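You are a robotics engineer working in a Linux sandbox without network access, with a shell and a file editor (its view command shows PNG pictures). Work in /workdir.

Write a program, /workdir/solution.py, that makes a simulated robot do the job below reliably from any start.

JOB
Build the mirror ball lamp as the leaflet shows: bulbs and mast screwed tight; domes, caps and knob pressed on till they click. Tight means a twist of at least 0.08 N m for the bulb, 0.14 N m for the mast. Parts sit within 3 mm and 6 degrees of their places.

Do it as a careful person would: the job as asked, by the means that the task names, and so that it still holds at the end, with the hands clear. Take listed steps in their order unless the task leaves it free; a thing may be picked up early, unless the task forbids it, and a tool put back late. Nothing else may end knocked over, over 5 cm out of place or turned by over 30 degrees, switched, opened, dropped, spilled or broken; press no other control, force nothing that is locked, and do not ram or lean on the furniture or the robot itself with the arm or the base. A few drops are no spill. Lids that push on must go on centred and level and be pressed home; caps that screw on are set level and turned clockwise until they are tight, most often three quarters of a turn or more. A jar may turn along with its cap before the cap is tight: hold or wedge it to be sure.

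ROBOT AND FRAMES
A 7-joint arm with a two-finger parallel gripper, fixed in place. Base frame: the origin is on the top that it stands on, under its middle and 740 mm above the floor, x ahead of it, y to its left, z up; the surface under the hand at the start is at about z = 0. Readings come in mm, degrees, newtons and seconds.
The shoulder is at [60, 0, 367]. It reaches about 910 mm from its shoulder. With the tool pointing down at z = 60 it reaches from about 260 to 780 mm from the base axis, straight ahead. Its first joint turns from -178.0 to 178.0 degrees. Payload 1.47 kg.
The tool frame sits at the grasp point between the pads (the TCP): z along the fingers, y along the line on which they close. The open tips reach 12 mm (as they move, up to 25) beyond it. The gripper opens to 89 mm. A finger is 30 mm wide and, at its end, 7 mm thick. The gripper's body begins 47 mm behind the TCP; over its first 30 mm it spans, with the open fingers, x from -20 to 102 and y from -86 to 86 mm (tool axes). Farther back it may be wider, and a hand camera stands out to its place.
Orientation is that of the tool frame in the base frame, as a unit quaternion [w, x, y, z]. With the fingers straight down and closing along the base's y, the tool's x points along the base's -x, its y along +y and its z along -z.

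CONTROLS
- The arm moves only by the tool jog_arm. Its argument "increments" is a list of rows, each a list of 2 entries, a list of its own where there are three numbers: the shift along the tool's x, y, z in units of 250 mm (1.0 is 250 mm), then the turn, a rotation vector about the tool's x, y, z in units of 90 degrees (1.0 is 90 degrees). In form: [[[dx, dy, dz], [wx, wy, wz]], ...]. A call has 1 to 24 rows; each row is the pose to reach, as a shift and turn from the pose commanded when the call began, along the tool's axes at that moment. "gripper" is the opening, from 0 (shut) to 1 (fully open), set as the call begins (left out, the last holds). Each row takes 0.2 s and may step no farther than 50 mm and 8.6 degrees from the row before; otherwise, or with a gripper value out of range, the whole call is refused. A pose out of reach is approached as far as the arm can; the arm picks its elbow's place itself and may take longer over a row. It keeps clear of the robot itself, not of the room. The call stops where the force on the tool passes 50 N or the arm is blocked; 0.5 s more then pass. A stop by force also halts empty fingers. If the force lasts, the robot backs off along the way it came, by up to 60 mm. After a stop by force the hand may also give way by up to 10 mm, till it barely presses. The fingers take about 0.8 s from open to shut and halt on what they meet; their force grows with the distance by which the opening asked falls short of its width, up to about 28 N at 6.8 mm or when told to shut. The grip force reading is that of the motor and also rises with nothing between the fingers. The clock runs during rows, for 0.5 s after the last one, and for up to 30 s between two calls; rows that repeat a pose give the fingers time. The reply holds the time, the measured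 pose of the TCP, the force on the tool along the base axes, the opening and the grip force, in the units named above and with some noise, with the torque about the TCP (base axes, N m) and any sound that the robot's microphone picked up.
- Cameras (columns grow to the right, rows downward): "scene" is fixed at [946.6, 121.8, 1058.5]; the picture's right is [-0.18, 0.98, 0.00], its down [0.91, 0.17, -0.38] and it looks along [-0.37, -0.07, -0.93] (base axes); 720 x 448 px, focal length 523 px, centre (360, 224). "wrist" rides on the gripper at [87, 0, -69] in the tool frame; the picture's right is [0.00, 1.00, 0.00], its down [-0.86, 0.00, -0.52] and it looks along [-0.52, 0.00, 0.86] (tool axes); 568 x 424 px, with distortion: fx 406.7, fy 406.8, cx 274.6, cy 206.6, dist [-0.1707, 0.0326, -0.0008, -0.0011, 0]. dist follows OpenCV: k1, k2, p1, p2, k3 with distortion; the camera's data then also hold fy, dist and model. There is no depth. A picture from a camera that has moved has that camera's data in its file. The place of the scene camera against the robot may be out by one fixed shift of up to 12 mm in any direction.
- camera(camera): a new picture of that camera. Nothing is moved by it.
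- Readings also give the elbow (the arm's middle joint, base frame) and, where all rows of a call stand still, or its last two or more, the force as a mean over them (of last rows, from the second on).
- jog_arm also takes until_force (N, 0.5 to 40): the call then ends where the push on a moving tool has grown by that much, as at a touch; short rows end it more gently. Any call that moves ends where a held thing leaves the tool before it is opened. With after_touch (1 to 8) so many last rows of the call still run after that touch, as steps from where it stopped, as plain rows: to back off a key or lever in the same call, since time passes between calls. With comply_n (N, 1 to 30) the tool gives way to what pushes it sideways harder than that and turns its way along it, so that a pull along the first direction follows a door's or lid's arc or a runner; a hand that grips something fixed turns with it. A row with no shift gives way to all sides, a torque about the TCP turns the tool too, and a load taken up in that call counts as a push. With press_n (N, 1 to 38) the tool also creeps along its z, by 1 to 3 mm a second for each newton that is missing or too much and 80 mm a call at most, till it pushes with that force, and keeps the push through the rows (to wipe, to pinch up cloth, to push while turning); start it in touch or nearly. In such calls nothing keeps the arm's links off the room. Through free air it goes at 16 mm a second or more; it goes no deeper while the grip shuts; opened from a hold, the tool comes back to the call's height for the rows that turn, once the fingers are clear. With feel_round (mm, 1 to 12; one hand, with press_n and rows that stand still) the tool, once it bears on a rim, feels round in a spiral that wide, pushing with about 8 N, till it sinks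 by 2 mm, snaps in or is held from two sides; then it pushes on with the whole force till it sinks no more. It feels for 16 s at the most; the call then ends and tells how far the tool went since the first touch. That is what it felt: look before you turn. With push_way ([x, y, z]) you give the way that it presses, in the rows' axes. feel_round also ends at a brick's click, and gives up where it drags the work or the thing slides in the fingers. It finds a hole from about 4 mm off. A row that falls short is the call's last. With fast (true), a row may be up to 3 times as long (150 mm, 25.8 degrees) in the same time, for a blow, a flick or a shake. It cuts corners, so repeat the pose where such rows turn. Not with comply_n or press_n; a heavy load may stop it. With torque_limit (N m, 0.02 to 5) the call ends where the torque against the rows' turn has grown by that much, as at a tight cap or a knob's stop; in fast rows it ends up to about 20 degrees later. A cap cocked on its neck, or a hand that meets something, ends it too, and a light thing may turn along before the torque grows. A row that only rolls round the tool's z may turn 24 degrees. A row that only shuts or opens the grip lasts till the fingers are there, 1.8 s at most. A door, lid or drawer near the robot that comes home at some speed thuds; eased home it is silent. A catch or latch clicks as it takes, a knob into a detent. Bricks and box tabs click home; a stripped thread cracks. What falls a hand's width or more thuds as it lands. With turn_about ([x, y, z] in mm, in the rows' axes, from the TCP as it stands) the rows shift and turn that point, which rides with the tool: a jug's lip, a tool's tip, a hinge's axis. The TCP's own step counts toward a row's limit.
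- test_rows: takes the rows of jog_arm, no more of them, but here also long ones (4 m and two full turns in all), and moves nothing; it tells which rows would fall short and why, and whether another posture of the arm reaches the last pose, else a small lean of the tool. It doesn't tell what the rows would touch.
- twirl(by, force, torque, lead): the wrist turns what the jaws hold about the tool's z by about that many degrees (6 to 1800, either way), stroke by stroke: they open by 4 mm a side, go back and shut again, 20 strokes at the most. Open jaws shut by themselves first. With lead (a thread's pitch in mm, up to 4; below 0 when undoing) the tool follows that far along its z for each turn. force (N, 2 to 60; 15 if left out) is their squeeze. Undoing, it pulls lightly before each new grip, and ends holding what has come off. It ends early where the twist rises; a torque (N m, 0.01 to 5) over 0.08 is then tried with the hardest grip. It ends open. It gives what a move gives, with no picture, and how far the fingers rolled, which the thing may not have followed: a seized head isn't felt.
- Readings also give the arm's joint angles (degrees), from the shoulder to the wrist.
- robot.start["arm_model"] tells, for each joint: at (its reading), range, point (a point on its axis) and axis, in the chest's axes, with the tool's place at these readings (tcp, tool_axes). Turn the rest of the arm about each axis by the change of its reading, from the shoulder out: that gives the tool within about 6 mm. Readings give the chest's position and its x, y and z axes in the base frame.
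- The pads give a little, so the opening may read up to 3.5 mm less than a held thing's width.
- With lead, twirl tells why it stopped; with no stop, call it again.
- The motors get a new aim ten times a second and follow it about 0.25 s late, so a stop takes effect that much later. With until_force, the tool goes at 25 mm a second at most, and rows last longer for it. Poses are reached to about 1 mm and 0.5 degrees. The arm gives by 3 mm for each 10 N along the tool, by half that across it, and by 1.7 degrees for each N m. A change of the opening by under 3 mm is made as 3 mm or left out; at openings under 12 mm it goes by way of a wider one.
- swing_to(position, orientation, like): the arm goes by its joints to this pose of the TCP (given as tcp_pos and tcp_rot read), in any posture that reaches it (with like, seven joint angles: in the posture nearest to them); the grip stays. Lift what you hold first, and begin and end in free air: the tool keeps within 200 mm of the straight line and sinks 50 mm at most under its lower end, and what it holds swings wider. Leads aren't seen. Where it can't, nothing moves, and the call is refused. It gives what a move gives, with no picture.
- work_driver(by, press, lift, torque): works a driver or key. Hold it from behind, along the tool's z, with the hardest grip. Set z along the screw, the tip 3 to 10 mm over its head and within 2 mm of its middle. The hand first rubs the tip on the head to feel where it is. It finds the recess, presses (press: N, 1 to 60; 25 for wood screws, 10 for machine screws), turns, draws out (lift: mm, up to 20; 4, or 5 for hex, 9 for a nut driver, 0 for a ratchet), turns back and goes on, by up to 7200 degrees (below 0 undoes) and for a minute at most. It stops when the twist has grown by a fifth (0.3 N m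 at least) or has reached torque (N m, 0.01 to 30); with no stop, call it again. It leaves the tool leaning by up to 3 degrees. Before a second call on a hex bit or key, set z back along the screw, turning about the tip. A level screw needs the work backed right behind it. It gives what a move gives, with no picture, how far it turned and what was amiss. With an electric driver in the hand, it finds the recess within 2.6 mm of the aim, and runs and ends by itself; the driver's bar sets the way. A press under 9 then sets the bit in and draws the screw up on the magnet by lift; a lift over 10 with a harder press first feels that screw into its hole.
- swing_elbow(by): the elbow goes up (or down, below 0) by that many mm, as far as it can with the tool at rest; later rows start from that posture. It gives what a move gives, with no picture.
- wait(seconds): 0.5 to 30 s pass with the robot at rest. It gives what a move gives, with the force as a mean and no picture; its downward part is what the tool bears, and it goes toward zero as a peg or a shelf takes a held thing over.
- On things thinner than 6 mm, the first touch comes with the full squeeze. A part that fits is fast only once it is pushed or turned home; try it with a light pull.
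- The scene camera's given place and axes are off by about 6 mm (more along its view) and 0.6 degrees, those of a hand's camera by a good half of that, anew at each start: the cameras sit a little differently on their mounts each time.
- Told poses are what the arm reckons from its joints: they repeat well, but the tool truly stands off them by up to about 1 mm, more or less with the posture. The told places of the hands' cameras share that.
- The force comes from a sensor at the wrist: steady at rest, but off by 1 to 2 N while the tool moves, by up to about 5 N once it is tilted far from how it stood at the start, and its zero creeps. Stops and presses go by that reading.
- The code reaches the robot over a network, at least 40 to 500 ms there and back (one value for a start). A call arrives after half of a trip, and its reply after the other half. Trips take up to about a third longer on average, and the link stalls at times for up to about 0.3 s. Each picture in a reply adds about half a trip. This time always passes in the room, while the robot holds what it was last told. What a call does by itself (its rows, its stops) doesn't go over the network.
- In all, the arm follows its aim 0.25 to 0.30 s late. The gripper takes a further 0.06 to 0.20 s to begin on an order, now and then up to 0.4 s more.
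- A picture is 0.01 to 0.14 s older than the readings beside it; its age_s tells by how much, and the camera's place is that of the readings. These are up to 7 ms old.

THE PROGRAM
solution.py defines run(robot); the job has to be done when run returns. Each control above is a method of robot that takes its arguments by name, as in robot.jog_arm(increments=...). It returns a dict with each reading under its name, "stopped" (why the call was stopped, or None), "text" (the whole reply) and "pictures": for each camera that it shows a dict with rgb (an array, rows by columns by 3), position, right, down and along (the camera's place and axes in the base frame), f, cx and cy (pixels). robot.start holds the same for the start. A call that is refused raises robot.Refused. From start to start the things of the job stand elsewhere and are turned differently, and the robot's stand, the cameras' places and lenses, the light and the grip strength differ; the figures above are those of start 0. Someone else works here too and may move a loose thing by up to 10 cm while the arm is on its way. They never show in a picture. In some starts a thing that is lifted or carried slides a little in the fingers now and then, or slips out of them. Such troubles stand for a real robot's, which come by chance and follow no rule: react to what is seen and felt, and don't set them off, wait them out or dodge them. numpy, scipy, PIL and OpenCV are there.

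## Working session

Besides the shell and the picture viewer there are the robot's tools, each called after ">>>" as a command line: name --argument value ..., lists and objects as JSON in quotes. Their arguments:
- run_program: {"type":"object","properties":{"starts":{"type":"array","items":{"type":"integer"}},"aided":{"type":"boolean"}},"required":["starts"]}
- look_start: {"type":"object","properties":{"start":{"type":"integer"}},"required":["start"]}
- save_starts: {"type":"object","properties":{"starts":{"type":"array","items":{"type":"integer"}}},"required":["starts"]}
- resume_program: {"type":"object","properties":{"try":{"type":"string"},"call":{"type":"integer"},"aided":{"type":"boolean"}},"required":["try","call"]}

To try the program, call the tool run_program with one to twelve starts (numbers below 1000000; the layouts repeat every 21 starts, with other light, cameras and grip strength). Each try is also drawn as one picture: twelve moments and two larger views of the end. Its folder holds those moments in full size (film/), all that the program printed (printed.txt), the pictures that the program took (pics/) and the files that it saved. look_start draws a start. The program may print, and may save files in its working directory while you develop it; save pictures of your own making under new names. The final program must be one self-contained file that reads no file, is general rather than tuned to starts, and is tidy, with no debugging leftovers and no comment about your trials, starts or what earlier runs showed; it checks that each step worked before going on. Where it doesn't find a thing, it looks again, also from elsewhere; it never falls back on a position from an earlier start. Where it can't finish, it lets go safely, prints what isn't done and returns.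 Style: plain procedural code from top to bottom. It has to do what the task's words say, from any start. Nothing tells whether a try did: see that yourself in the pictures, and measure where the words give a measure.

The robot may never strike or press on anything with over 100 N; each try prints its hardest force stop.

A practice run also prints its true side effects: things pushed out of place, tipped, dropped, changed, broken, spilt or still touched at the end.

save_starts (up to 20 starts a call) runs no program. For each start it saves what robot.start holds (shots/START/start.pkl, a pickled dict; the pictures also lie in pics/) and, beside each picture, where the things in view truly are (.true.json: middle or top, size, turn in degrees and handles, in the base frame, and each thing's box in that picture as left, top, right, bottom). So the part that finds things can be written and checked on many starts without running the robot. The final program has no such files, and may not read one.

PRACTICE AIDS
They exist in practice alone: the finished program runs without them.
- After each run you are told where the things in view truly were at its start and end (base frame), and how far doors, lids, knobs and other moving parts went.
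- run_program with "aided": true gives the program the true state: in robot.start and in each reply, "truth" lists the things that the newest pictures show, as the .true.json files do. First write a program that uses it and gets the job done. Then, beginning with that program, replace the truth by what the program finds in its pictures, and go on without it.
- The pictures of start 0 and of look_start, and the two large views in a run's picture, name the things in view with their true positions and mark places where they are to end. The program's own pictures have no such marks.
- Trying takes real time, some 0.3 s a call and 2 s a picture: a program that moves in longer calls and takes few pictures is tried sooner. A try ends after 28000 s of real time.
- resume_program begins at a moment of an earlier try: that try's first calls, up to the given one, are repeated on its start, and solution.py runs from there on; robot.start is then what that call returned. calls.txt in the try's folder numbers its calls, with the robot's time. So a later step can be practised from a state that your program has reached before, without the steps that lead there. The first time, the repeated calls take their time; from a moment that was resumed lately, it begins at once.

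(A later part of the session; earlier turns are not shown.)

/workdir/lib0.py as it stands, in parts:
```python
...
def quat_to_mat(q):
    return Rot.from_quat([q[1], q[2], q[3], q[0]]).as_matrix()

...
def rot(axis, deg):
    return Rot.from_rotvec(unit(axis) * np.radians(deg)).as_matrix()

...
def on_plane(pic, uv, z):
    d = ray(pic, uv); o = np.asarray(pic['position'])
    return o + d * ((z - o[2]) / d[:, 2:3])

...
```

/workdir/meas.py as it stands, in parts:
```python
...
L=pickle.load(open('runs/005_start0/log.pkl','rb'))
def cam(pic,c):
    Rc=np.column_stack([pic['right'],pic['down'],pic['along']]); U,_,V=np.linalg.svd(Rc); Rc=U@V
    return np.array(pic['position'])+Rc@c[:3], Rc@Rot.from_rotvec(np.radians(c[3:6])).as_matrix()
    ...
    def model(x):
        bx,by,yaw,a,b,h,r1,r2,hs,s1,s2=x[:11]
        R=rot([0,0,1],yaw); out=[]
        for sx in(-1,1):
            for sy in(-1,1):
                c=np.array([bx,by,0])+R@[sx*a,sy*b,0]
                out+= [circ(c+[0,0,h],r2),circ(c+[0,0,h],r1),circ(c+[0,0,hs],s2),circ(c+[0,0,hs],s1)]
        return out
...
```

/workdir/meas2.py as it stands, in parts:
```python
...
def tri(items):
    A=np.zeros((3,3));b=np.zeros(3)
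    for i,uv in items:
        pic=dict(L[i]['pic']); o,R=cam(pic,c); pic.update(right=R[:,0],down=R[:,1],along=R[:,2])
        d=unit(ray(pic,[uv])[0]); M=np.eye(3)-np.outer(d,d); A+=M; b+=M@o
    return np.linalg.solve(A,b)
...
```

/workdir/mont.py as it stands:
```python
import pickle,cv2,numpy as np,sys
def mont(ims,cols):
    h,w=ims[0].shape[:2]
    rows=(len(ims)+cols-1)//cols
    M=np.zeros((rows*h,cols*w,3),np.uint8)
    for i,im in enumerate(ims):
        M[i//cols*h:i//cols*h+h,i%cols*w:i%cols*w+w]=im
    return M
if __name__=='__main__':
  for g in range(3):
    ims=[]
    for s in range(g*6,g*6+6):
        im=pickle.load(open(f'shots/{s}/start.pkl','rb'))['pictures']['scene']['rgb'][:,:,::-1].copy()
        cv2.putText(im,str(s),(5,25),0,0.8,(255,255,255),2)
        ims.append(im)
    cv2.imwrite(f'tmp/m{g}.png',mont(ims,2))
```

View /workdir/tmp/o.png

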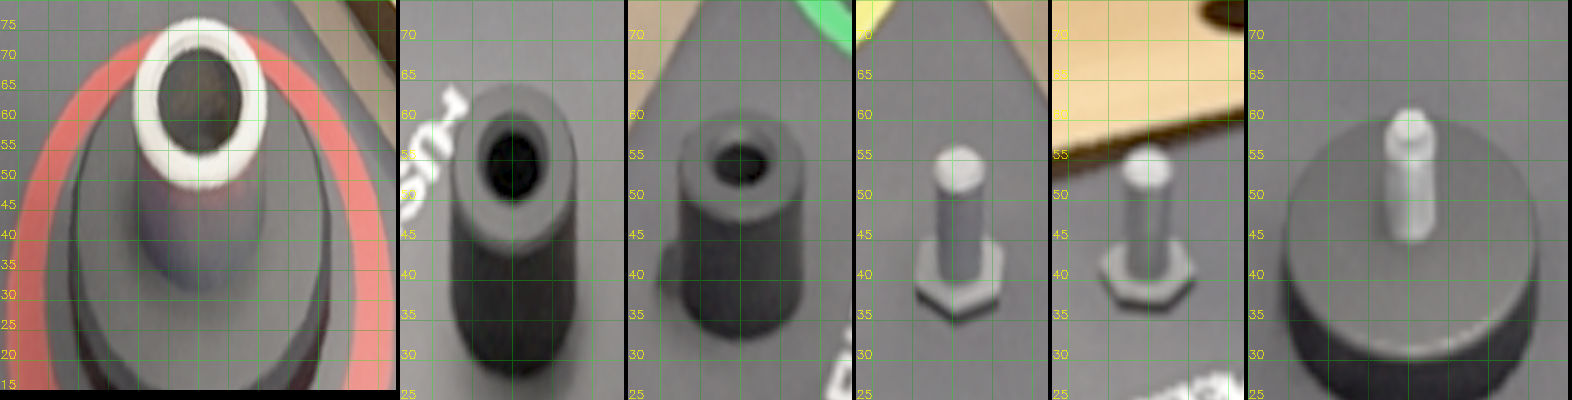

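View /workdir/tmp/o2.png

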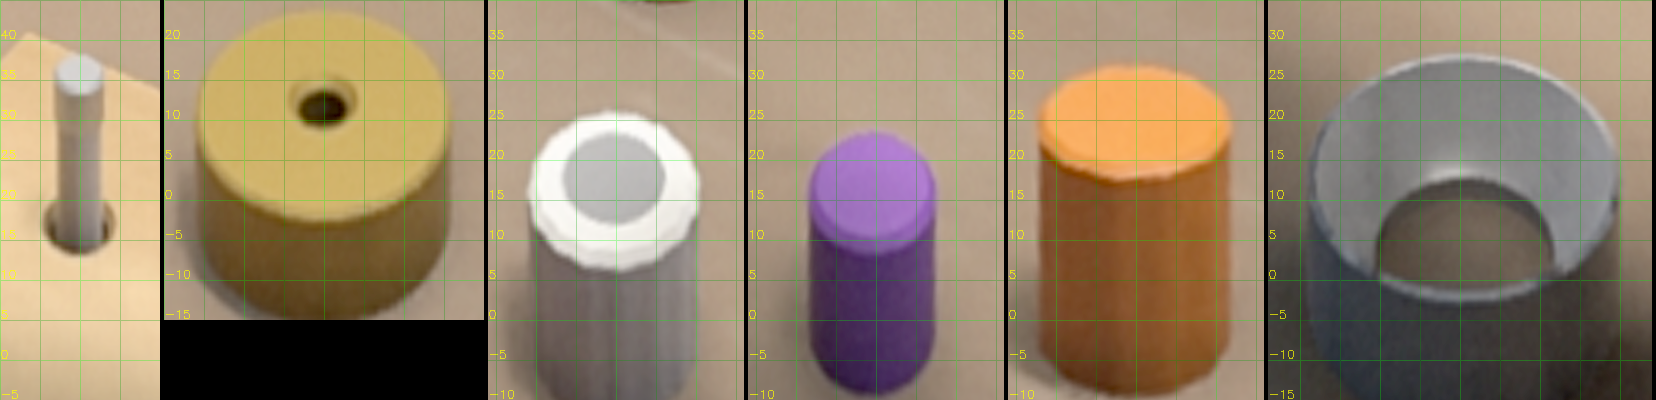

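View /workdir/tmp/o3.png

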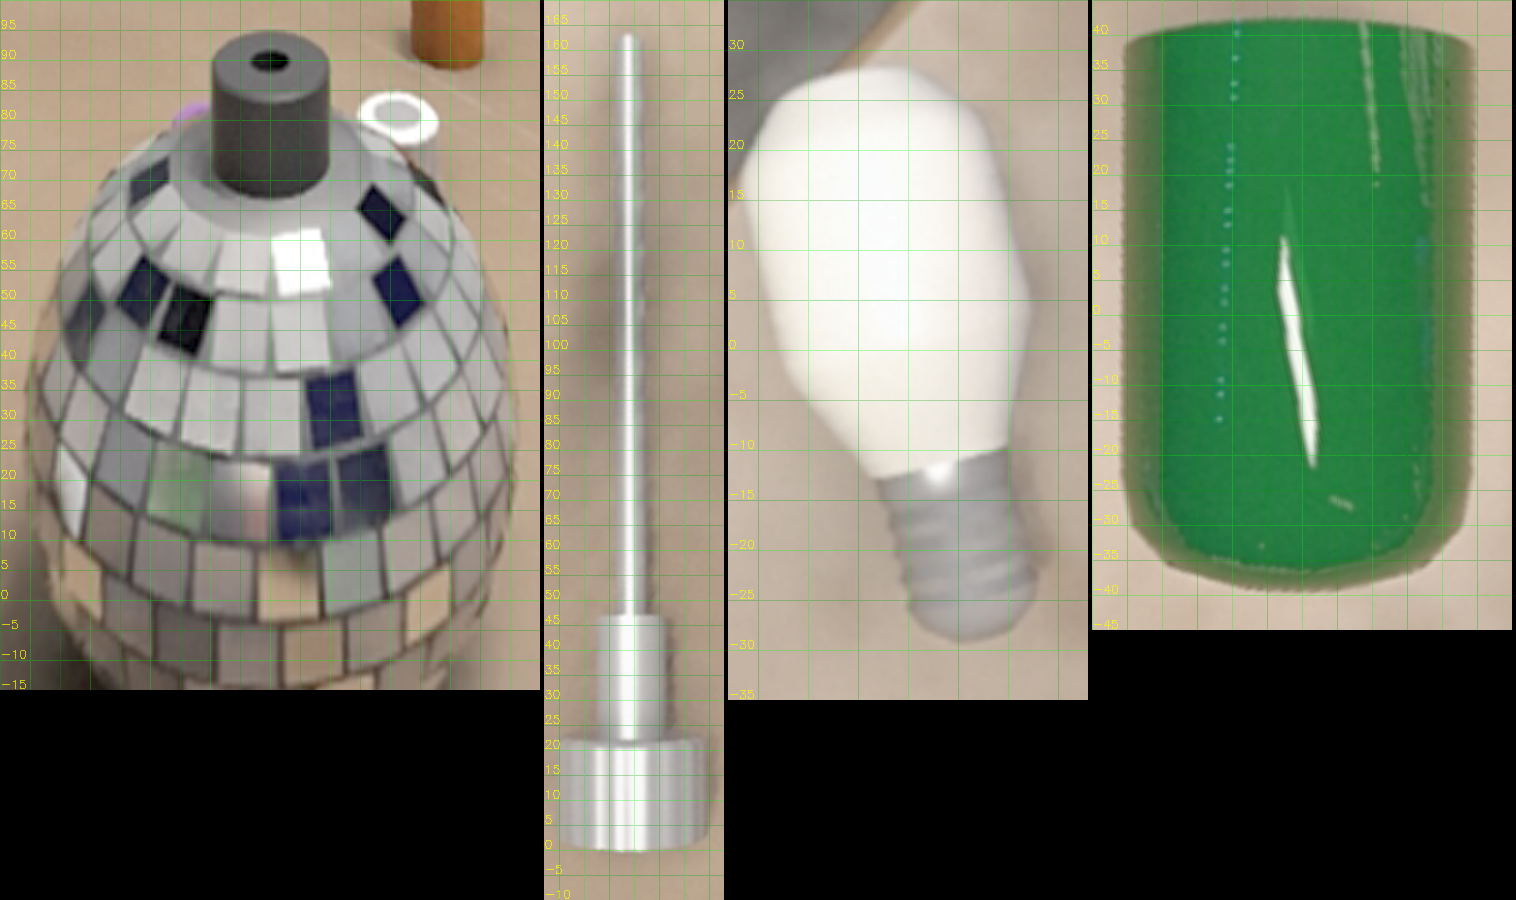

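```bash
cd /workdir
python3 - <<'E'
from meas2 import *
import json
np.set_printoptions(suppress=True,precision=1,linewidth=200)
S=lambda s:pickle.load(open(f'shots/{s}/start.pkl','rb'))
m=S(0)['arm_model']
def fk(m,q):
    R=np.eye(3);t=np.zeros(3);P=[];A=[]
    for i in range(7):
        p=R@m['point'][i]+t;a=R@m['axis'][i];P.append(p);A.append(a)
        Q=rot(a,q[i]-m['at'][i]); R=Q@R; t=Q@(t-p)+p
    return R@m['tcp']+t+[0,0,367],R@np.array(m['tool_axes']).T,np.array(P),np.array(A)
for l in L[::4]:
    p,R,_,_=fk(m,l['r']['joint angles']); print(p-l['r']['tcp_pos'],np.degrees(Rot.from_matrix(R@quat_to_mat(l['r']['tcp_rot']).T).as_rotvec()))
for s in (0,3,10):
    m=S(s)['arm_model'];p,R,P,A=fk(m,np.zeros(7));print(p,R.round(2).tolist(),P.round(1).tolist(),A.round(2).tolist(),m['range'])
# stand
for s,uv in [(10,[(237,1017-896),(101,1061-896),(44,935-896)]),(11,[(1194-720,970-896),(1290-720,1073-896),(1380-720,1003-896)]),(17,[(987-720,1022-896),(1152-720,1013-896),(988-720,965-896)]),(8,[(180,552-448),(304,477-448)]),(5,[(1036-720,964-896),(1174-720,983-896)])]:
    print(s,on_plane(S(s)['pictures']['scene'],uv,100).tolist())
g=lambda x,y:(x%568,y%424)
print('rack',tri([(9,g(279,129)),(10,g(813,261)),(11,g(1417,246))]),tri([(9,g(187,196)),(10,g(910,224)),(11,g(1484,188))]),tri([(9,g(348,318)),(10,g(762,74)),(11,g(1265,139))]))
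for i,uv in [(2,[(1568-1136,99),(1588-1136,158),(1604-1136,210),(1617-1136,253)]),(8,[(1560-1136,952-848),(1594-1136,1014-848),(1624-1136,1074-848),(1651-1136,1133-848),(1641-1136,1171-848),(1685-1136,1143-848),(1524-1136,853-848),(1482-1136,875-848)])]:
    pic=dict(L[i]['pic']); o,R=cam(pic,c); pic.update(right=R[:,0],down=R[:,1],along=R[:,2])
    print((on_plane(pic,uv,17)-[677.6,95.6,0])@rot([0,0,1],45))
E
python3 -c "
import cv2,numpy as np,pickle
a=pickle.load(open('shots/17/start.pkl','rb'))['pictures']['scene']['rgb'][0:200,220:540,::-1]
b=pickle.load(open('shots/12/start.pkl','rb'))['pictures']['scene']['rgb'][0:200,220:540,::-1]
c=pickle.load(open('shots/11/start.pkl','rb'))['pictures']['scene']['rgb'][0:200,380:700,::-1]
d=pickle.load(open('shots/4/start.pkl','rb'))['pictures']['scene']['rgb'][20:220,170:490,::-1]
im=np.vstack([np.hstack([a,b]),np.hstack([c,d])]);cv2.imwrite('tmp/o.png',cv2.resize((255*(im/255)**.55).astype(np.uint8),None,fx=2.2,fy=2.2,interpolation=cv2.INTER_CUBIC))"
```

```text
[-0.4 -0.2 -0.1] [ 0.1 -0.  -0.1]
[-0.3 -0.   0. ] [-0.  0.  0.]
[ 0.4 -0.3  0.3] [ 0.  -0.  -0.1]
[-0.5 -0.9 -0.4] [-0.   0.1 -0.1]
[-0.1  0.1  0.4] [ 0. -0.  0.]
[-0.5  0.4 -0.2] [-0.   0.  -0.1]
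[ 0.7 -0.2  0.7] [ 0.  -0.1 -0.1]
[-0.1 -0.  -0.3] [0.  0.1 0.1]
[ -41.1   -0.  1249.2] [[-1.0, 0.0, -0.0], [-0.0, -1.0, -0.0], [-0.0, -0.0, 1.0]] [[60.0, 0.0, 0.0], [60.0, 0.0, 0.0], [60.0, 0.0, 293.0], [112.5, 0.0, 293.0], [34.9, 0.0, 635.4], [34.9, 0.0, 635.4], [-41.1, -0.0, 732.4]] [[0.0, 0.0, 1.0], [0.0, 1.0, 0.0], [-0.0, 0.0, 1.0], [-0.0, 1.0, 0.0], [-0.0, -0.0, 1.0], [-0.0, 1.0, 0.0], [-0.0, -0.0, 1.0]] [[-175.0, 175.0], [-116.0, 118.0], [-175.0, 175.0], [-3.0, 181.0], [-175.0, 175.0], [-95.0, 178.0], [-175.0, 175.0]]
[ -40.7   -0.1 1249.4] [[-1.0, -0.0, 0.0], [0.0, -1.0, -0.0], [0.0, -0.0, 1.0]] [[60.0, 0.0, 0.0], [60.0, 0.0, 0.0], [60.1, 0.0, 293.0], [112.5, 0.1, 293.1], [35.1, 0.0, 635.6], [35.1, 0.0, 635.6], [-40.8, -0.0, 732.6]] [[0.0, 0.0, 1.0], [0.0, 1.0, 0.0], [0.0, -0.0, 1.0], [0.0, 1.0, 0.0], [0.0, -0.0, 1.0], [0.0, 1.0, 0.0], [0.0, -0.0, 1.0]] [[-175.0, 175.0], [-116.0, 118.0], [-175.0, 175.0], [-3.0, 181.0], [-175.0, 175.0], [-95.0, 178.0], [-175.0, 175.0]]
[ -41.    -0.1 1249.5] [[-1.0, 0.0, -0.0], [-0.0, -1.0, 0.0], [-0.0, 0.0, 1.0]] [[60.0, 0.0, 0.0], [60.0, 0.0, 0.0], [60.0, -0.0, 293.0], [112.5, 0.0, 293.1], [35.1, -0.0, 635.7], [35.1, -0.0, 635.7], [-40.9, -0.0, 732.7]] [[0.0, 0.0, 1.0], [-0.0, 1.0, 0.0], [0.0, -0.0, 1.0], [-0.0, 1.0, -0.0], [0.0, 0.0, 1.0], [-0.0, 1.0, -0.0], [-0.0, 0.0, 1.0]] [[-175.0, 175.0], [-116.0, 118.0], [-175.0, 175.0], [-3.0, 181.0], [-175.0, 175.0], [-95.0, 178.0], [-175.0, 175.0]]
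10 [[122.7682123612595, -141.59325428312252, 100.00000000000011], [-140.98859663016478, -124.62032539182508, 100.0], [-168.14267408979327, 197.9476875334433, 100.00000000000011]]
11 [[123.95911164398683, -146.64749813930922, 100.0], [136.15754192182726, 198.4187918456058, 100.0], [-168.11120992408507, 194.2866276900521, 100.0]]
17 [[111.14130285783835, -145.34973791315332, 100.0], [107.78212260778741, 206.42589541742214, 100.0], [-187.76158489207774, -149.09216451298502, 100.0]]
8 [[138.03572343929864, -123.3816905563257, 99.99999999999989], [114.25214515404946, 219.3177991346367, 100.00000000000011]]
5 [[143.43613649020824, -125.72731183771023, 100.0], [133.63412888636526, 225.13257635787048, 100.0]]
rack [712.3  95.3  17.7] [678.  130.8  17.2] [634.2  52.8  16.4]
[[ -59.4    4.    17. ]
 [-116.4    4.6   17. ]
 [-174.9    5.5   17. ]
 [-232.     5.6   17. ]]
[[ -59.7    4.    17. ]
 [-118.1    3.7   17. ]
 [-174.8    4.1   17. ]
 [-232.6    5.    17. ]
 [-257.5   27.9   17. ]
 [-258.8  -20.6   17. ]
 [  28.3  -13.5   17. ]
 [  27.3   28.9   17. ]]
```

View /workdir/tmp/o.png

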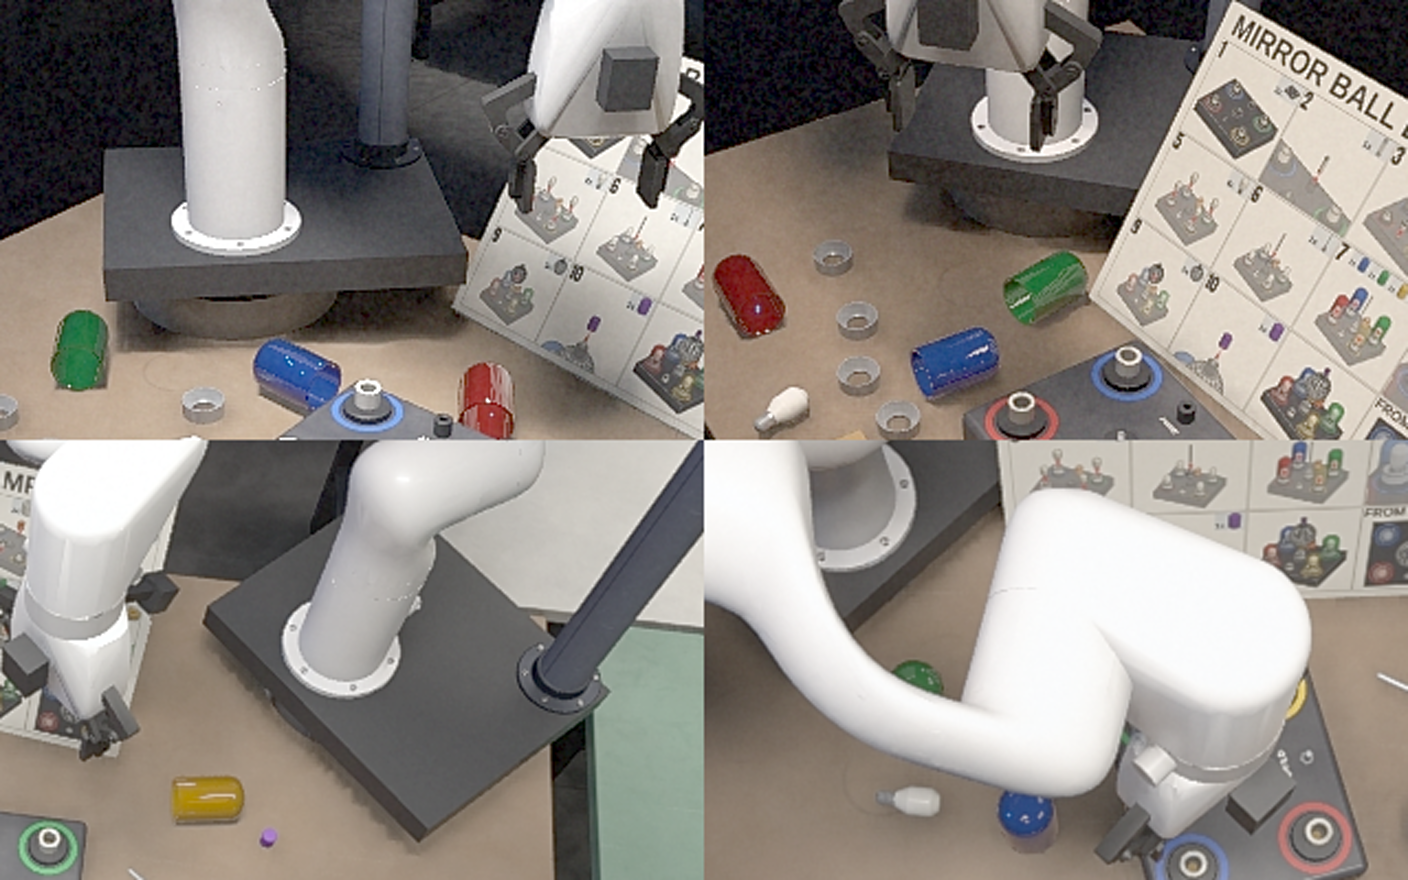

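```bash
cd /workdir; mkdir -p src; cat > src/a_head.py <<'E'
"""Builds the mirror ball lamp in the order of its leaflet.

Every part is a body of revolution. It is found by matching its outline in the pictures, stood upright where it lies,
taken from above, measured again between the fingers, and set on the lamp by sight and by feel.
Lengths are in mm, angles in degrees, forces in newtons. A pose is a 4 x 4 matrix.
"""
import cv2
import numpy as np
from scipy.spatial.transform import Rotation

UP = np.array([0.0, 0.0, 1.0])

# What the program knows about the robot and the room at the moment.
state = {}


class Trouble(Exception):
    """A step did not go as planned; the caller looks again and retries."""


# ---------------------------------------------------------------- geometry

def unit(v):
    v = np.asarray(v, float)
    return v / np.maximum(np.linalg.norm(v, axis=-1, keepdims=True), 1e-12)


def turn(axis, degrees):
    return Rotation.from_rotvec(unit(axis) * np.radians(degrees)).as_matrix()


def heading(degrees):
    return np.array([np.cos(np.radians(degrees)), np.sin(np.radians(degrees)), 0.0])


def pose(position, axes=np.eye(3)):
    result = np.eye(4)
    result[:3, :3], result[:3, 3] = axes, position
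    return result


def axes_from(z, x=None):
    """Axes with this z, and an x as near to the given one as can be."""
    z = unit(z)
    if x is None:
        x = UP if abs(z[2]) < 0.7 else heading(0)
    x = unit(x - z * (x @ z))
    return np.column_stack([x, np.cross(z, x), z])


def inverse(frame):
    return pose(-frame[:3, :3].T @ frame[:3, 3], frame[:3, :3].T)


def apply(frame, points):
    return np.asarray(points, float) @ frame[:3, :3].T + frame[:3, 3]


def shifted(frame, shift):
    result = np.array(frame)
    result[..., :3, 3] += shift
    return result


def angle_between(a, b):
    return np.degrees(np.arccos(np.clip(np.sum(unit(a) * unit(b), axis=-1), -1, 1)))


def turn_vector(axes):
    return np.degrees(Rotation.from_matrix(axes).as_rotvec())


def turn_matrix(vector):
    return Rotation.from_rotvec(np.radians(vector)).as_matrix()


def swing_onto(a, b):
    """The shortest turn that takes direction a to direction b."""
    axis = np.cross(unit(a), unit(b))
    return turn(axis, angle_between(a, b)) if np.linalg.norm(axis) > 1e-9 else np.eye(3)


E
cat > src/c_arm.py <<'E'
# ---------------------------------------------------------------- the arm's kinematics and shape

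# Capsules round the links: link, two ends and radius, in the chest's axes with all joints at zero.
LINK_CAPSULES = [(3, (60, 0, 60), (60, 0, 240), 62), (4, (112, -75, 293), (50, -40, 400), 55),
                 (4, (35, 0, 400), (35, 0, 470), 50), (5, (35, 0, 480), (35, 80, 570), 42),
                 (5, (35, 80, 570), (35, 80, 635), 42), (6, (35, 45, 635), (35, -12, 635), 46),
                 (6, (-41, 0, 625), (-41, 0, 715), 48), (6, (35, -12, 635), (-41, -12, 630), 46)]


def learn_arm(model, chest):
    """Joint axes and the tool's pose with all joints at zero, from the robot's own description."""
    points, axes = np.array(model["point"], float), unit(model["axis"])
    tool = pose(model["tcp"], Rotation.from_matrix(np.array(model["tool_axes"]).T).as_matrix())
    for i in range(6, -1, -1):
        back = turn(axes[i], -model["at"][i])
        undo = pose(points[i] - back @ points[i], back)
        points[i + 1:], axes[i + 1:], tool = apply(undo, points[i + 1:]), axes[i + 1:] @ back.T, undo @ tool
    balls = [(link, *(np.add(a, t * np.subtract(b, a)) + chest), radius) for link, a, b, radius in LINK_CAPSULES
             for t in np.linspace(0, 1, int(np.linalg.norm(np.subtract(b, a)) / 45) + 2)]
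    state.update(joint_points=points + chest, joint_axes=axes, tool_at_zero=shifted(tool, chest),
                 joint_range=np.array(model["range"], float), link_balls=np.array(balls))


def link_frames(joints):
    """For rows of joint angles: how each of the seven links has moved from where it is at zero."""
    q = np.radians(joints)
    frames = np.zeros((len(q), 7, 4, 4))
    so_far = np.eye(4)
    for i in range(7):
        cross = np.cross(np.eye(3), state["joint_axes"][i])
        axes = np.eye(3) + np.sin(q[:, i, None, None]) * cross + (1 - np.cos(q[:, i, None, None])) * (cross @ cross)
        step = np.tile(np.eye(4), (len(q), 1, 1))
        step[:, :3, :3], step[:, :3, 3] = axes, state["joint_points"][i] - axes @ state["joint_points"][i]
        frames[:, i] = so_far = so_far @ step
    return frames


def tool_poses(joints):
    return link_frames(joints)[:, 6] @ state["tool_at_zero"]


def solve_joints(targets, seeds, rounds=30, settle=0.25):
    """Damped least squares from the seeds. Spare freedom keeps the elbow up and the joints off their limits."""
    q = np.array(seeds, float)
    low, high = state["joint_range"].T + np.array([[5], [-5]])
    for i in range(rounds + 1):
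        frames = link_frames(q)
        tools = frames[:, 6] @ state["tool_at_zero"]
        error = np.hstack([(targets[:, :3, 3] - tools[:, :3, 3]) / 300,
                           Rotation.from_matrix(targets[:, :3, :3] @ tools[:, :3, :3].transpose(0, 2, 1)).as_rotvec()])
        if i == rounds:
            break
        axes = np.einsum("njab,jb->nja", frames[:, :, :3, :3], state["joint_axes"])
        points = np.einsum("njab,jb->nja", frames[:, :, :3, :3], state["joint_points"]) + frames[:, :, :3, 3]
        jacobian = np.concatenate([np.cross(axes, tools[:, None, :3, 3] - points) / 300, axes], axis=2)
        wish = np.radians(np.clip(q, low + 20, high - 20) - q - q * [0, 0, 0.5, 0, 0.25, 0, 0])
        wish *= settle * (i < rounds - 6)
        rest = error - np.einsum("nja,nj->na", jacobian, wish)
        square = jacobian.transpose(0, 2, 1) @ jacobian + (0.01 if i < rounds - 8 else 0.0005) * np.eye(6)
        step = np.degrees(wish + (jacobian @ np.linalg.solve(square, rest[..., None]))[..., 0])
        q += step * np.minimum(1, 25 / (np.abs(step).max(axis=1, keepdims=True) + 1e-9))
        q[:, :6] = np.clip(q[:, :6], low[:6], high[:6])
    if settle:
        q[:, 6] = (q[:, 6] + 180) % 360 - 180
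    reached = (np.abs(error).max(axis=1) < 0.002) & (q[:, 6] >= low[6]) & (q[:, 6] <= high[6])
    return q, reached


def postures(targets):
    """For each tool pose the joint angles with the elbow up, and whether they reach it."""
    wrists = targets[:, :3, 3] - 247 * targets[:, :3, 2] - state["joint_points"][0]
    bearing, reach = np.arctan2(wrists[:, 1], wrists[:, 0]), np.hypot(wrists[:, 0], wrists[:, 1])
    seeds = np.zeros((len(targets), 7))
    seeds[:, 0], seeds[:, 1] = np.degrees(bearing), np.interp(reach, [150, 650], [-5, 60])
    seeds[:, 3] = np.interp(reach, [150, 650], [160, 60])
    outward = targets[:, 0, 2] * np.cos(bearing) + targets[:, 1, 2] * np.sin(bearing)
    seeds[:, 5] = np.degrees(np.arctan2(outward, targets[:, 2, 2])) % 360 - seeds[:, 1] - seeds[:, 3]
    local = tool_poses(seeds)[:, :3, :3].transpose(0, 2, 1) @ targets[:, :3, :3]
    seeds[:, 6] = np.degrees(np.arctan2(local[:, 1, 0] - local[:, 0, 1], local[:, 0, 0] + local[:, 1, 1]))
    return solve_joints(targets, seeds)


def posture_cost(joints):
    """Small for postures that are far from the joints' limits and from a stretched or twisted arm."""
    low, high = state["joint_range"].T
    near_limit = np.clip(30 - np.minimum(joints - low, high - joints), 0, None) / 25
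    return ((near_limit ** 2).sum(axis=1) + (np.clip(50 - joints[:, 3], 0, None) / 20) ** 2
            + (joints[:, 2] / 70) ** 2 + (joints[:, 4] / 110) ** 2)


def tip_depth(width):
    """How far the finger tips reach beyond the TCP at this opening."""
    return np.sqrt(55 ** 2 - (width / 2 - 9) ** 2) - 29.9


def hand_balls(width):
    """Balls (x, y, z, radius) that fill the gripper at this opening, in the tool frame."""
    tip, half = tip_depth(width), width / 2
    finger = [(x, half + 3.7, tip - 3.7, 3.9) for x in (-11.5, -6, 0, 6, 11.5)]
    finger += [(x, half + 4.2, tip - 11, 4.6) for x in (-11, -4, 4, 11)]
    finger += [(x, half + 6.5, tip - depth, 7) for x in (-9, 0, 9) for depth in (21, 32)]
    finger += [(x, half + out, tip - depth, 13) for x in (-5, 5) for out, depth in ((14, 44), (26, 58))]
    finger += [(0, half + 27, tip - 78, 14), (0, half / 2 + 36, -88, 16)]
    body = [(0, y, -65, 21) for y in (8, 26)] + [(x, y, -92, 24) for x in (-6, 6) for y in (10, 30)]
    body += [(0, 14, -122, 38), (0, 45, -140, 18)]
    camera = [(x, 8, z, 13) for x in (82, 94) for z in (-72, -88)]
    one_side = np.array(finger + body + camera, float)
    return np.vstack([one_side, one_side * [1, -1, 1, 1], [(-48, 0, -138, 18)]])


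def place_balls(frames, balls):
    """Balls given in a frame, for many poses of that frame."""
    centres = np.einsum("nab,kb->nka", frames[:, :3, :3], balls[:, :3]) + frames[:, None, :3, 3]
    return np.concatenate([centres, np.broadcast_to(balls[:, 3:], (len(frames), len(balls), 1))], axis=2)


def arm_balls(joints):
    frames, balls = link_frames(joints), state["link_balls"]
    return np.concatenate([place_balls(frames[:, link - 1], balls[balls[:, 0] == link, 1:]) for link in (3, 4, 5, 6)], 1)


E
cat > t_arm.py <<'E'
exec(open('src/a_head.py').read()+open('src/c_arm.py').read())
import pickle,time
from mont import mont
ims=[]
for s in (4,14,16,2,13,8):
    st=pickle.load(open(f'shots/{s}/start.pkl','rb')); learn_arm(st['arm_model'],np.array(st['chest position']))
    q=np.array([st['joint angles']]); T=tool_poses(q); B=np.concatenate([arm_balls(q),place_balls(T,hand_balls(89))],1)[0]
    p=st['pictures']['scene']; im=cv2.resize((255*(p['rgb'][:,:,::-1]/255)**.7).astype(np.uint8),None,fx=2,fy=2)
    def pr(b):
        d=b[:3]-p['position']; z=d@p['along']; return np.array([d@p['right']/z*p['f']+p['cx'],d@p['down']/z*p['f']+p['cy']])*2,z
    M=np.zeros(im.shape[:2],np.uint8)
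    for b in B:
        u,z=pr(b); cv2.circle(M,tuple(u.astype(int)),int(b[3]/z*p['f']*2),255,-1)
    cs,_=cv2.findContours(M,cv2.RETR_LIST,cv2.CHAIN_APPROX_NONE); cv2.drawContours(im,cs,-1,(0,0,255),1)
    u,_=pr(T[0,:3,3]); x=int(np.clip(u[0]-330,0,1440-560)); y=int(np.clip(u[1]-420,0,896-500)); ims.append(im[y:y+500,x:x+560])
cv2.imwrite('tmp/o.png',mont(ims,3))
rng=np.random.default_rng(0)
Ts=np.array([pose([rng.uniform(250,700),rng.uniform(-200,200),rng.uniform(20,150)],turn(heading(rng.uniform(0,360)),rng.uniform(0,70))@axes_from(-UP,heading(rng.uniform(0,360)))) for i in range(1000)])
t=time.time();q,ok=postures(Ts);print(time.time()-t,ok.mean(),np.percentile(q[ok],[0,5,50,95,100],axis=0).round())
ok2=ok.copy()
for k in range(5):
    _,o=solve_joints(Ts,q+rng.normal(0,40,q.shape)); ok2|=o
print(ok2.mean())
E
python3 t_arm.py
```

```text
0.28108954429626465 0.872 [[-108.  -76. -115.   25. -131.  -90. -169.]
 [ -54.    2.  -29.   71.  -63.  -54. -153.]
 [  -2.   35.    0.  130.   -0.   35.   -3.]
 [  56.   71.   29.  167.   59.   89.  153.]
 [  90.  106.   62.  176.  123.  125.  169.]]
0.906
```

View /workdir/tmp/o.png

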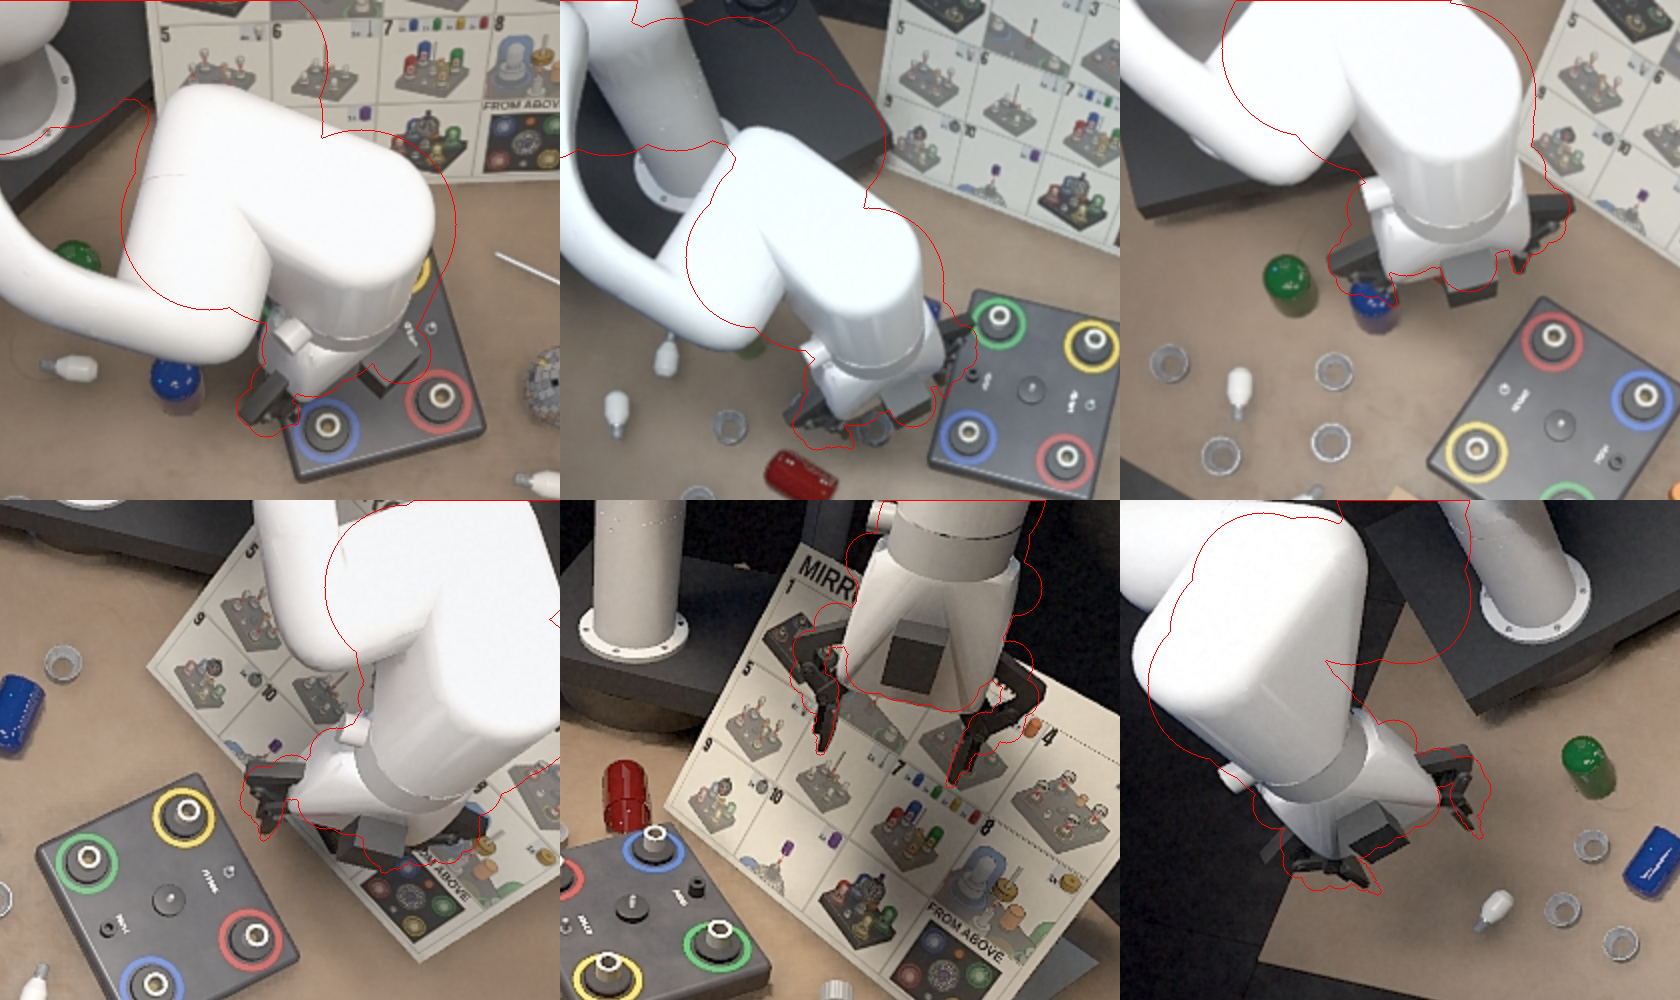

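```bash
cd /workdir; python3 - <<'E'
import re
s=open('src/c_arm.py').read()
a=s.index('LINK_CAPSULES = ');b=s.index('\n\n\ndef learn_arm')
s=s[:a]+'''LINK_CAPSULES = [(3, (60, 0, 60), (60, 0, 240), 62), (4, (112, -75, 293), (50, -40, 400), 55),
                 (4, (35, 0, 400), (35, 0, 470), 50), (5, (35, 0, 470), (35, -70, 560), 38),
                 (5, (35, -70, 560), (35, -72, 635), 38), (6, (35, -50, 635), (35, 12, 635), 44),
                 (6, (-41, 0, 625), (-41, 0, 715), 45), (6, (35, 12, 635), (-41, 8, 630), 44)]'''+s[b:]
s=s.replace('''    body += [(0, 14, -122, 38), (0, 45, -140, 18)]
    camera = [(x, 8, z, 13) for x in (82, 94) for z in (-72, -88)]
    one_side = np.array(finger + body + camera, float)
    return np.vstack([one_side, one_side * [1, -1, 1, 1], [(-48, 0, -138, 18)]])''','''    body += [(0, 12, -122, 38), (-6, 50, -160, 16)]
    camera = [(x, 9, z, 13) for x, z in ((80, -76), (94, -66), (84, -86), (98, -78))]
    one_side = np.array(finger + body + camera, float)
    return np.vstack([one_side, one_side * [1, -1, 1, 1]])''')
open('src/c_arm.py','w').write(s)
E
sed -i 's/for s in (4,14,16,2,13,8)/for s in (4,14,3,2,17,6)/' t_arm.py; python3 t_arm.py
```

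```text
0.25088930130004883 0.873 [[-117.  -76. -115.   23. -131.  -90. -169.]
 [ -55.    2.  -29.   71.  -64.  -54. -153.]
 [  -2.   35.    0.  130.   -0.   35.   -3.]
 [  56.   71.   29.  168.   59.   89.  153.]
 [  90.  106.   62.  176.  124.  125.  169.]]
0.907
```

View /workdir/tmp/o.png

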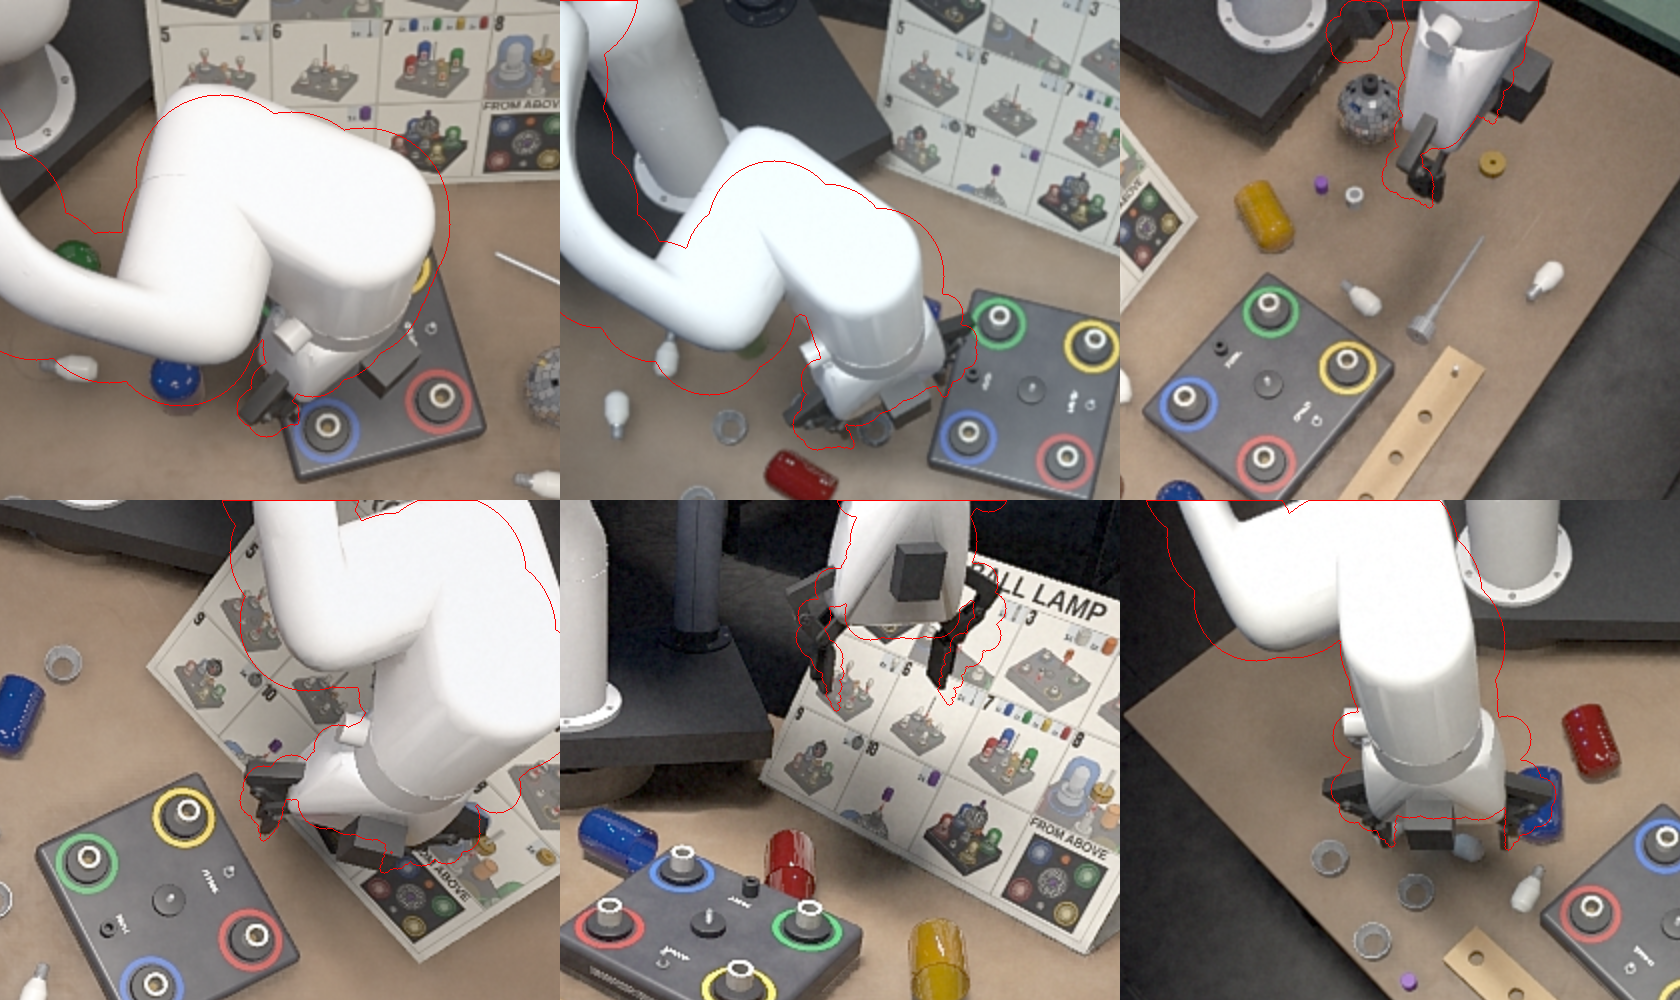

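```bash
cd /workdir; cat src/a_head.py src/c_arm.py > solution.py; cat >> solution.py <<'E'
import pickle
def quat(R):
    x, y, z, w = Rotation.from_matrix(R).as_quat()
    return [w, x, y, z]
def run(robot):
    learn_arm(robot.start['arm_model'], np.array(robot.start['chest position']))
    sc = robot.start['pictures']['scene']
    log = []
    P = np.array(sc['position']) + np.array(sc['along']) * 620 + np.array(sc['down']) * 40
    v = unit(P + 100 * UP - sc['position'])
    z = unit(-UP - v * (-UP @ v))
    for yaw, g in ((0, 1), (90, 1), (180, 1), (270, 0.3), (180, 0.3), (0, 0.3)):
        R = axes_from(z, v) @ turn(UP, yaw)
        q, ok = postures(pose(P, R)[None])
        try:
            robot.swing_to(position=list(P), orientation=quat(R), like=list(q[0]))
        except robot.Refused as e:
            print(e); continue
        r = robot.jog_arm(increments=[[[0, 0, 0], [0, 0, 0]]] * 3, gripper=g)
        print(ok, q.round(1), r['joint angles'], r['width'], r['tcp_pos'], P)
        log.append((r, robot.camera(camera='scene')['pictures']['scene'], robot.camera(camera='wrist')['pictures']['wrist']))
    pickle.dump(log, open('log.pkl', 'wb'))
E
```

```text
(no output)
```

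>>> run_program --starts '[13]'

```text
start 13: the program ran to its end; ended at 42 s after 24 calls; force stops 0; side effects: none; picture: runs/006_start13/film.png
truly, at the start (base frame, mm): lamp base middle [424.0, 141.0, 33.0], turned 45.0 degrees; reflector middle [286.0, -245.0, 8.0], turned -50.0 degrees; reflector middle [326.0, 12.0, 8.0], turned -83.0 degrees; reflector middle [577.0, -41.0, 8.0], turned -51.0 degrees; reflector middle [391.0, -93.0, 8.0], turned -157.0 degrees; fuse middle [629.0, 99.0, 21.0], turned 45.0 degrees; collar middle [744.0, 289.0, 7.0], turned 100.0 degrees; mirror ball middle [730.0, 176.0, 45.0], turned -56.0 degrees; bulb middle [479.0, 26.0, 13.0], turned 158.0 degrees; red dome middle [246.0, 66.0, 25.0], turned -157.0 degrees; bulb middle [571.0, 114.0, 13.0], turned 111.0 degrees; yellow dome middle [613.0, 298.0, 25.0], turned 160.0 degrees; bulb middle [529.0, 69.0, 13.0], turned 112.0 degrees; green dome middle [435.0, -169.0, 25.0], turned -154.0 degrees; bulb middle [566.0, 228.0, 13.0], turned 15.0 degrees; blue dome middle [197.0, -227.0, 25.0], turned 25.0 degrees
truly, at the end (base frame, mm): lamp base middle [424.0, 141.0, 33.0], turned 45.0 degrees; reflector middle [286.0, -245.0, 8.0], turned -50.0 degrees; reflector middle [577.0, -41.0, 8.0], turned -51.0 degrees; reflector middle [391.0, -93.0, 8.0], turned -157.0 degrees; fuse middle [629.0, 99.0, 21.0], turned 45.0 degrees; collar middle [744.0, 289.0, 7.0], turned 100.0 degrees; mirror ball middle [730.0, 176.0, 45.0], turned -56.0 degrees; bulb middle [479.0, 26.0, 13.0], turned 158.0 degrees; red dome middle [246.0, 66.0, 25.0], turned -157.0 degrees; bulb middle [571.0, 114.0, 13.0], turned 111.0 degrees; yellow dome middle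 [613.0, 298.0, 25.0], turned 160.0 degrees; bulb middle [529.0, 69.0, 13.0], turned 112.0 degrees; green dome middle [435.0, -169.0, 25.0], turned -154.0 degrees; bulb middle [566.0, 228.0, 13.0], turned 15.0 degrees; blue dome middle [197.0, -227.0, 25.0], turned 25.0 degrees; fuse cap middle [668.0, 423.0, 14.0], turned 153.0 degrees
[ True] [[  6.1  30.   13.4 106.8  17.1  -1.3 153.9]] [6.5, 29.8, 13.0, 106.8, 17.8, -1.1, 153.4] 89.0 [739.1, 202.6, 280.0] [739.138 202.96  279.642]
[ True] [[   2.4   30.3   15.8  107.3    3.9   -1.7 -104.9]] [0.4, 30.7, 17.1, 107.4, -2.7, -1.8, -99.4] 89.0 [739.4, 202.9, 279.4] [739.138 202.96  279.642]
[ True] [[  2.4  30.3  15.8 107.3   3.9  -1.7 -14.9]] [3.2, 30.3, 15.4, 107.2, 8.1, -1.7, -18.8] 89.0 [739.6, 203.0, 279.3] [739.138 202.96  279.642]
[ True] [[  2.4  30.3  15.8 107.3   3.9  -1.7  75.1]] [4.3, 30.1, 14.5, 107.1, 10.6, -1.5, 69.5] 27.2 [739.2, 203.0, 279.5] [739.138 202.96  279.642]
[ True] [[  2.4  30.3  15.8 107.3   3.9  -1.7 -14.9]] [1.9, 30.4, 16.3, 107.4, 3.8, -1.6, -14.9] 27.2 [738.9, 202.8, 279.3] [739.138 202.96  279.642]
[ True] [[  6.1  30.   13.4 106.8  17.1  -1.3 153.9]] [6.4, 30.0, 13.3, 106.6, 18.3, -1.3, 152.8] 27.2 [739.4, 203.0, 279.7] [739.138 202.96  279.642]
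```

```bash
cd /workdir; cat > t_hand.py <<'E'
exec(open('src/a_head.py').read()+open('src/c_arm.py').read())
import pickle
from mont import mont
from lib0 import quat_to_mat
L=pickle.load(open('runs/006_start13/log.pkl','rb'));ims=[]
S=2
for k,(r,p,w) in enumerate(L[:5]):
    if k==2: continue
    T=pose(r['tcp_pos'],quat_to_mat(r['tcp_rot'])); ax=0 if k in(1,3) else 1
    a=np.arange(-120,120,1/S);z=np.arange(-260,40,1/S)
    P=np.zeros((len(z),len(a),3));P[...,ax]=a[None];P[...,2]=z[:,None]
    d=apply(T,P)-p['position'];zz=d@p['along']
    im=cv2.remap(p['rgb'][:,:,::-1],(d@p['right']/zz*p['f']+p['cx']).astype(np.float32),(d@p['down']/zz*p['f']+p['cy']).astype(np.float32),cv2.INTER_CUBIC)
    im=(255*(im/255)**.6).astype(np.uint8);ov=im.copy()
    for v in range(-260,40,20): cv2.line(ov,(0,(v+260)*S),(999,(v+260)*S),(0,255,0)); cv2.putText(im,str(v),(0,(v+260)*S),0,.4,(0,255,255))
    for v in range(-120,120,20): cv2.line(ov,((v+120)*S,0),((v+120)*S,999),(0,255,0) if v else (255,0,0))
    im=cv2.addWeighted(im,.75,ov,.25,0)
    M=np.zeros(im.shape[:2],np.uint8)
    for b in hand_balls(r['width']): cv2.circle(M,(int((b[ax]+120)*S),int((b[2]+260)*S)),int(b[3]*S),255,-1)
    cv2.drawContours(im,cv2.findContours(M,cv2.RETR_LIST,cv2.CHAIN_APPROX_NONE)[0],-1,(0,0,255),1)
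    ims.append(im)
cv2.imwrite('tmp/o.png',mont(ims,4))
E
python3 t_hand.py
```

```text
(no output)
```

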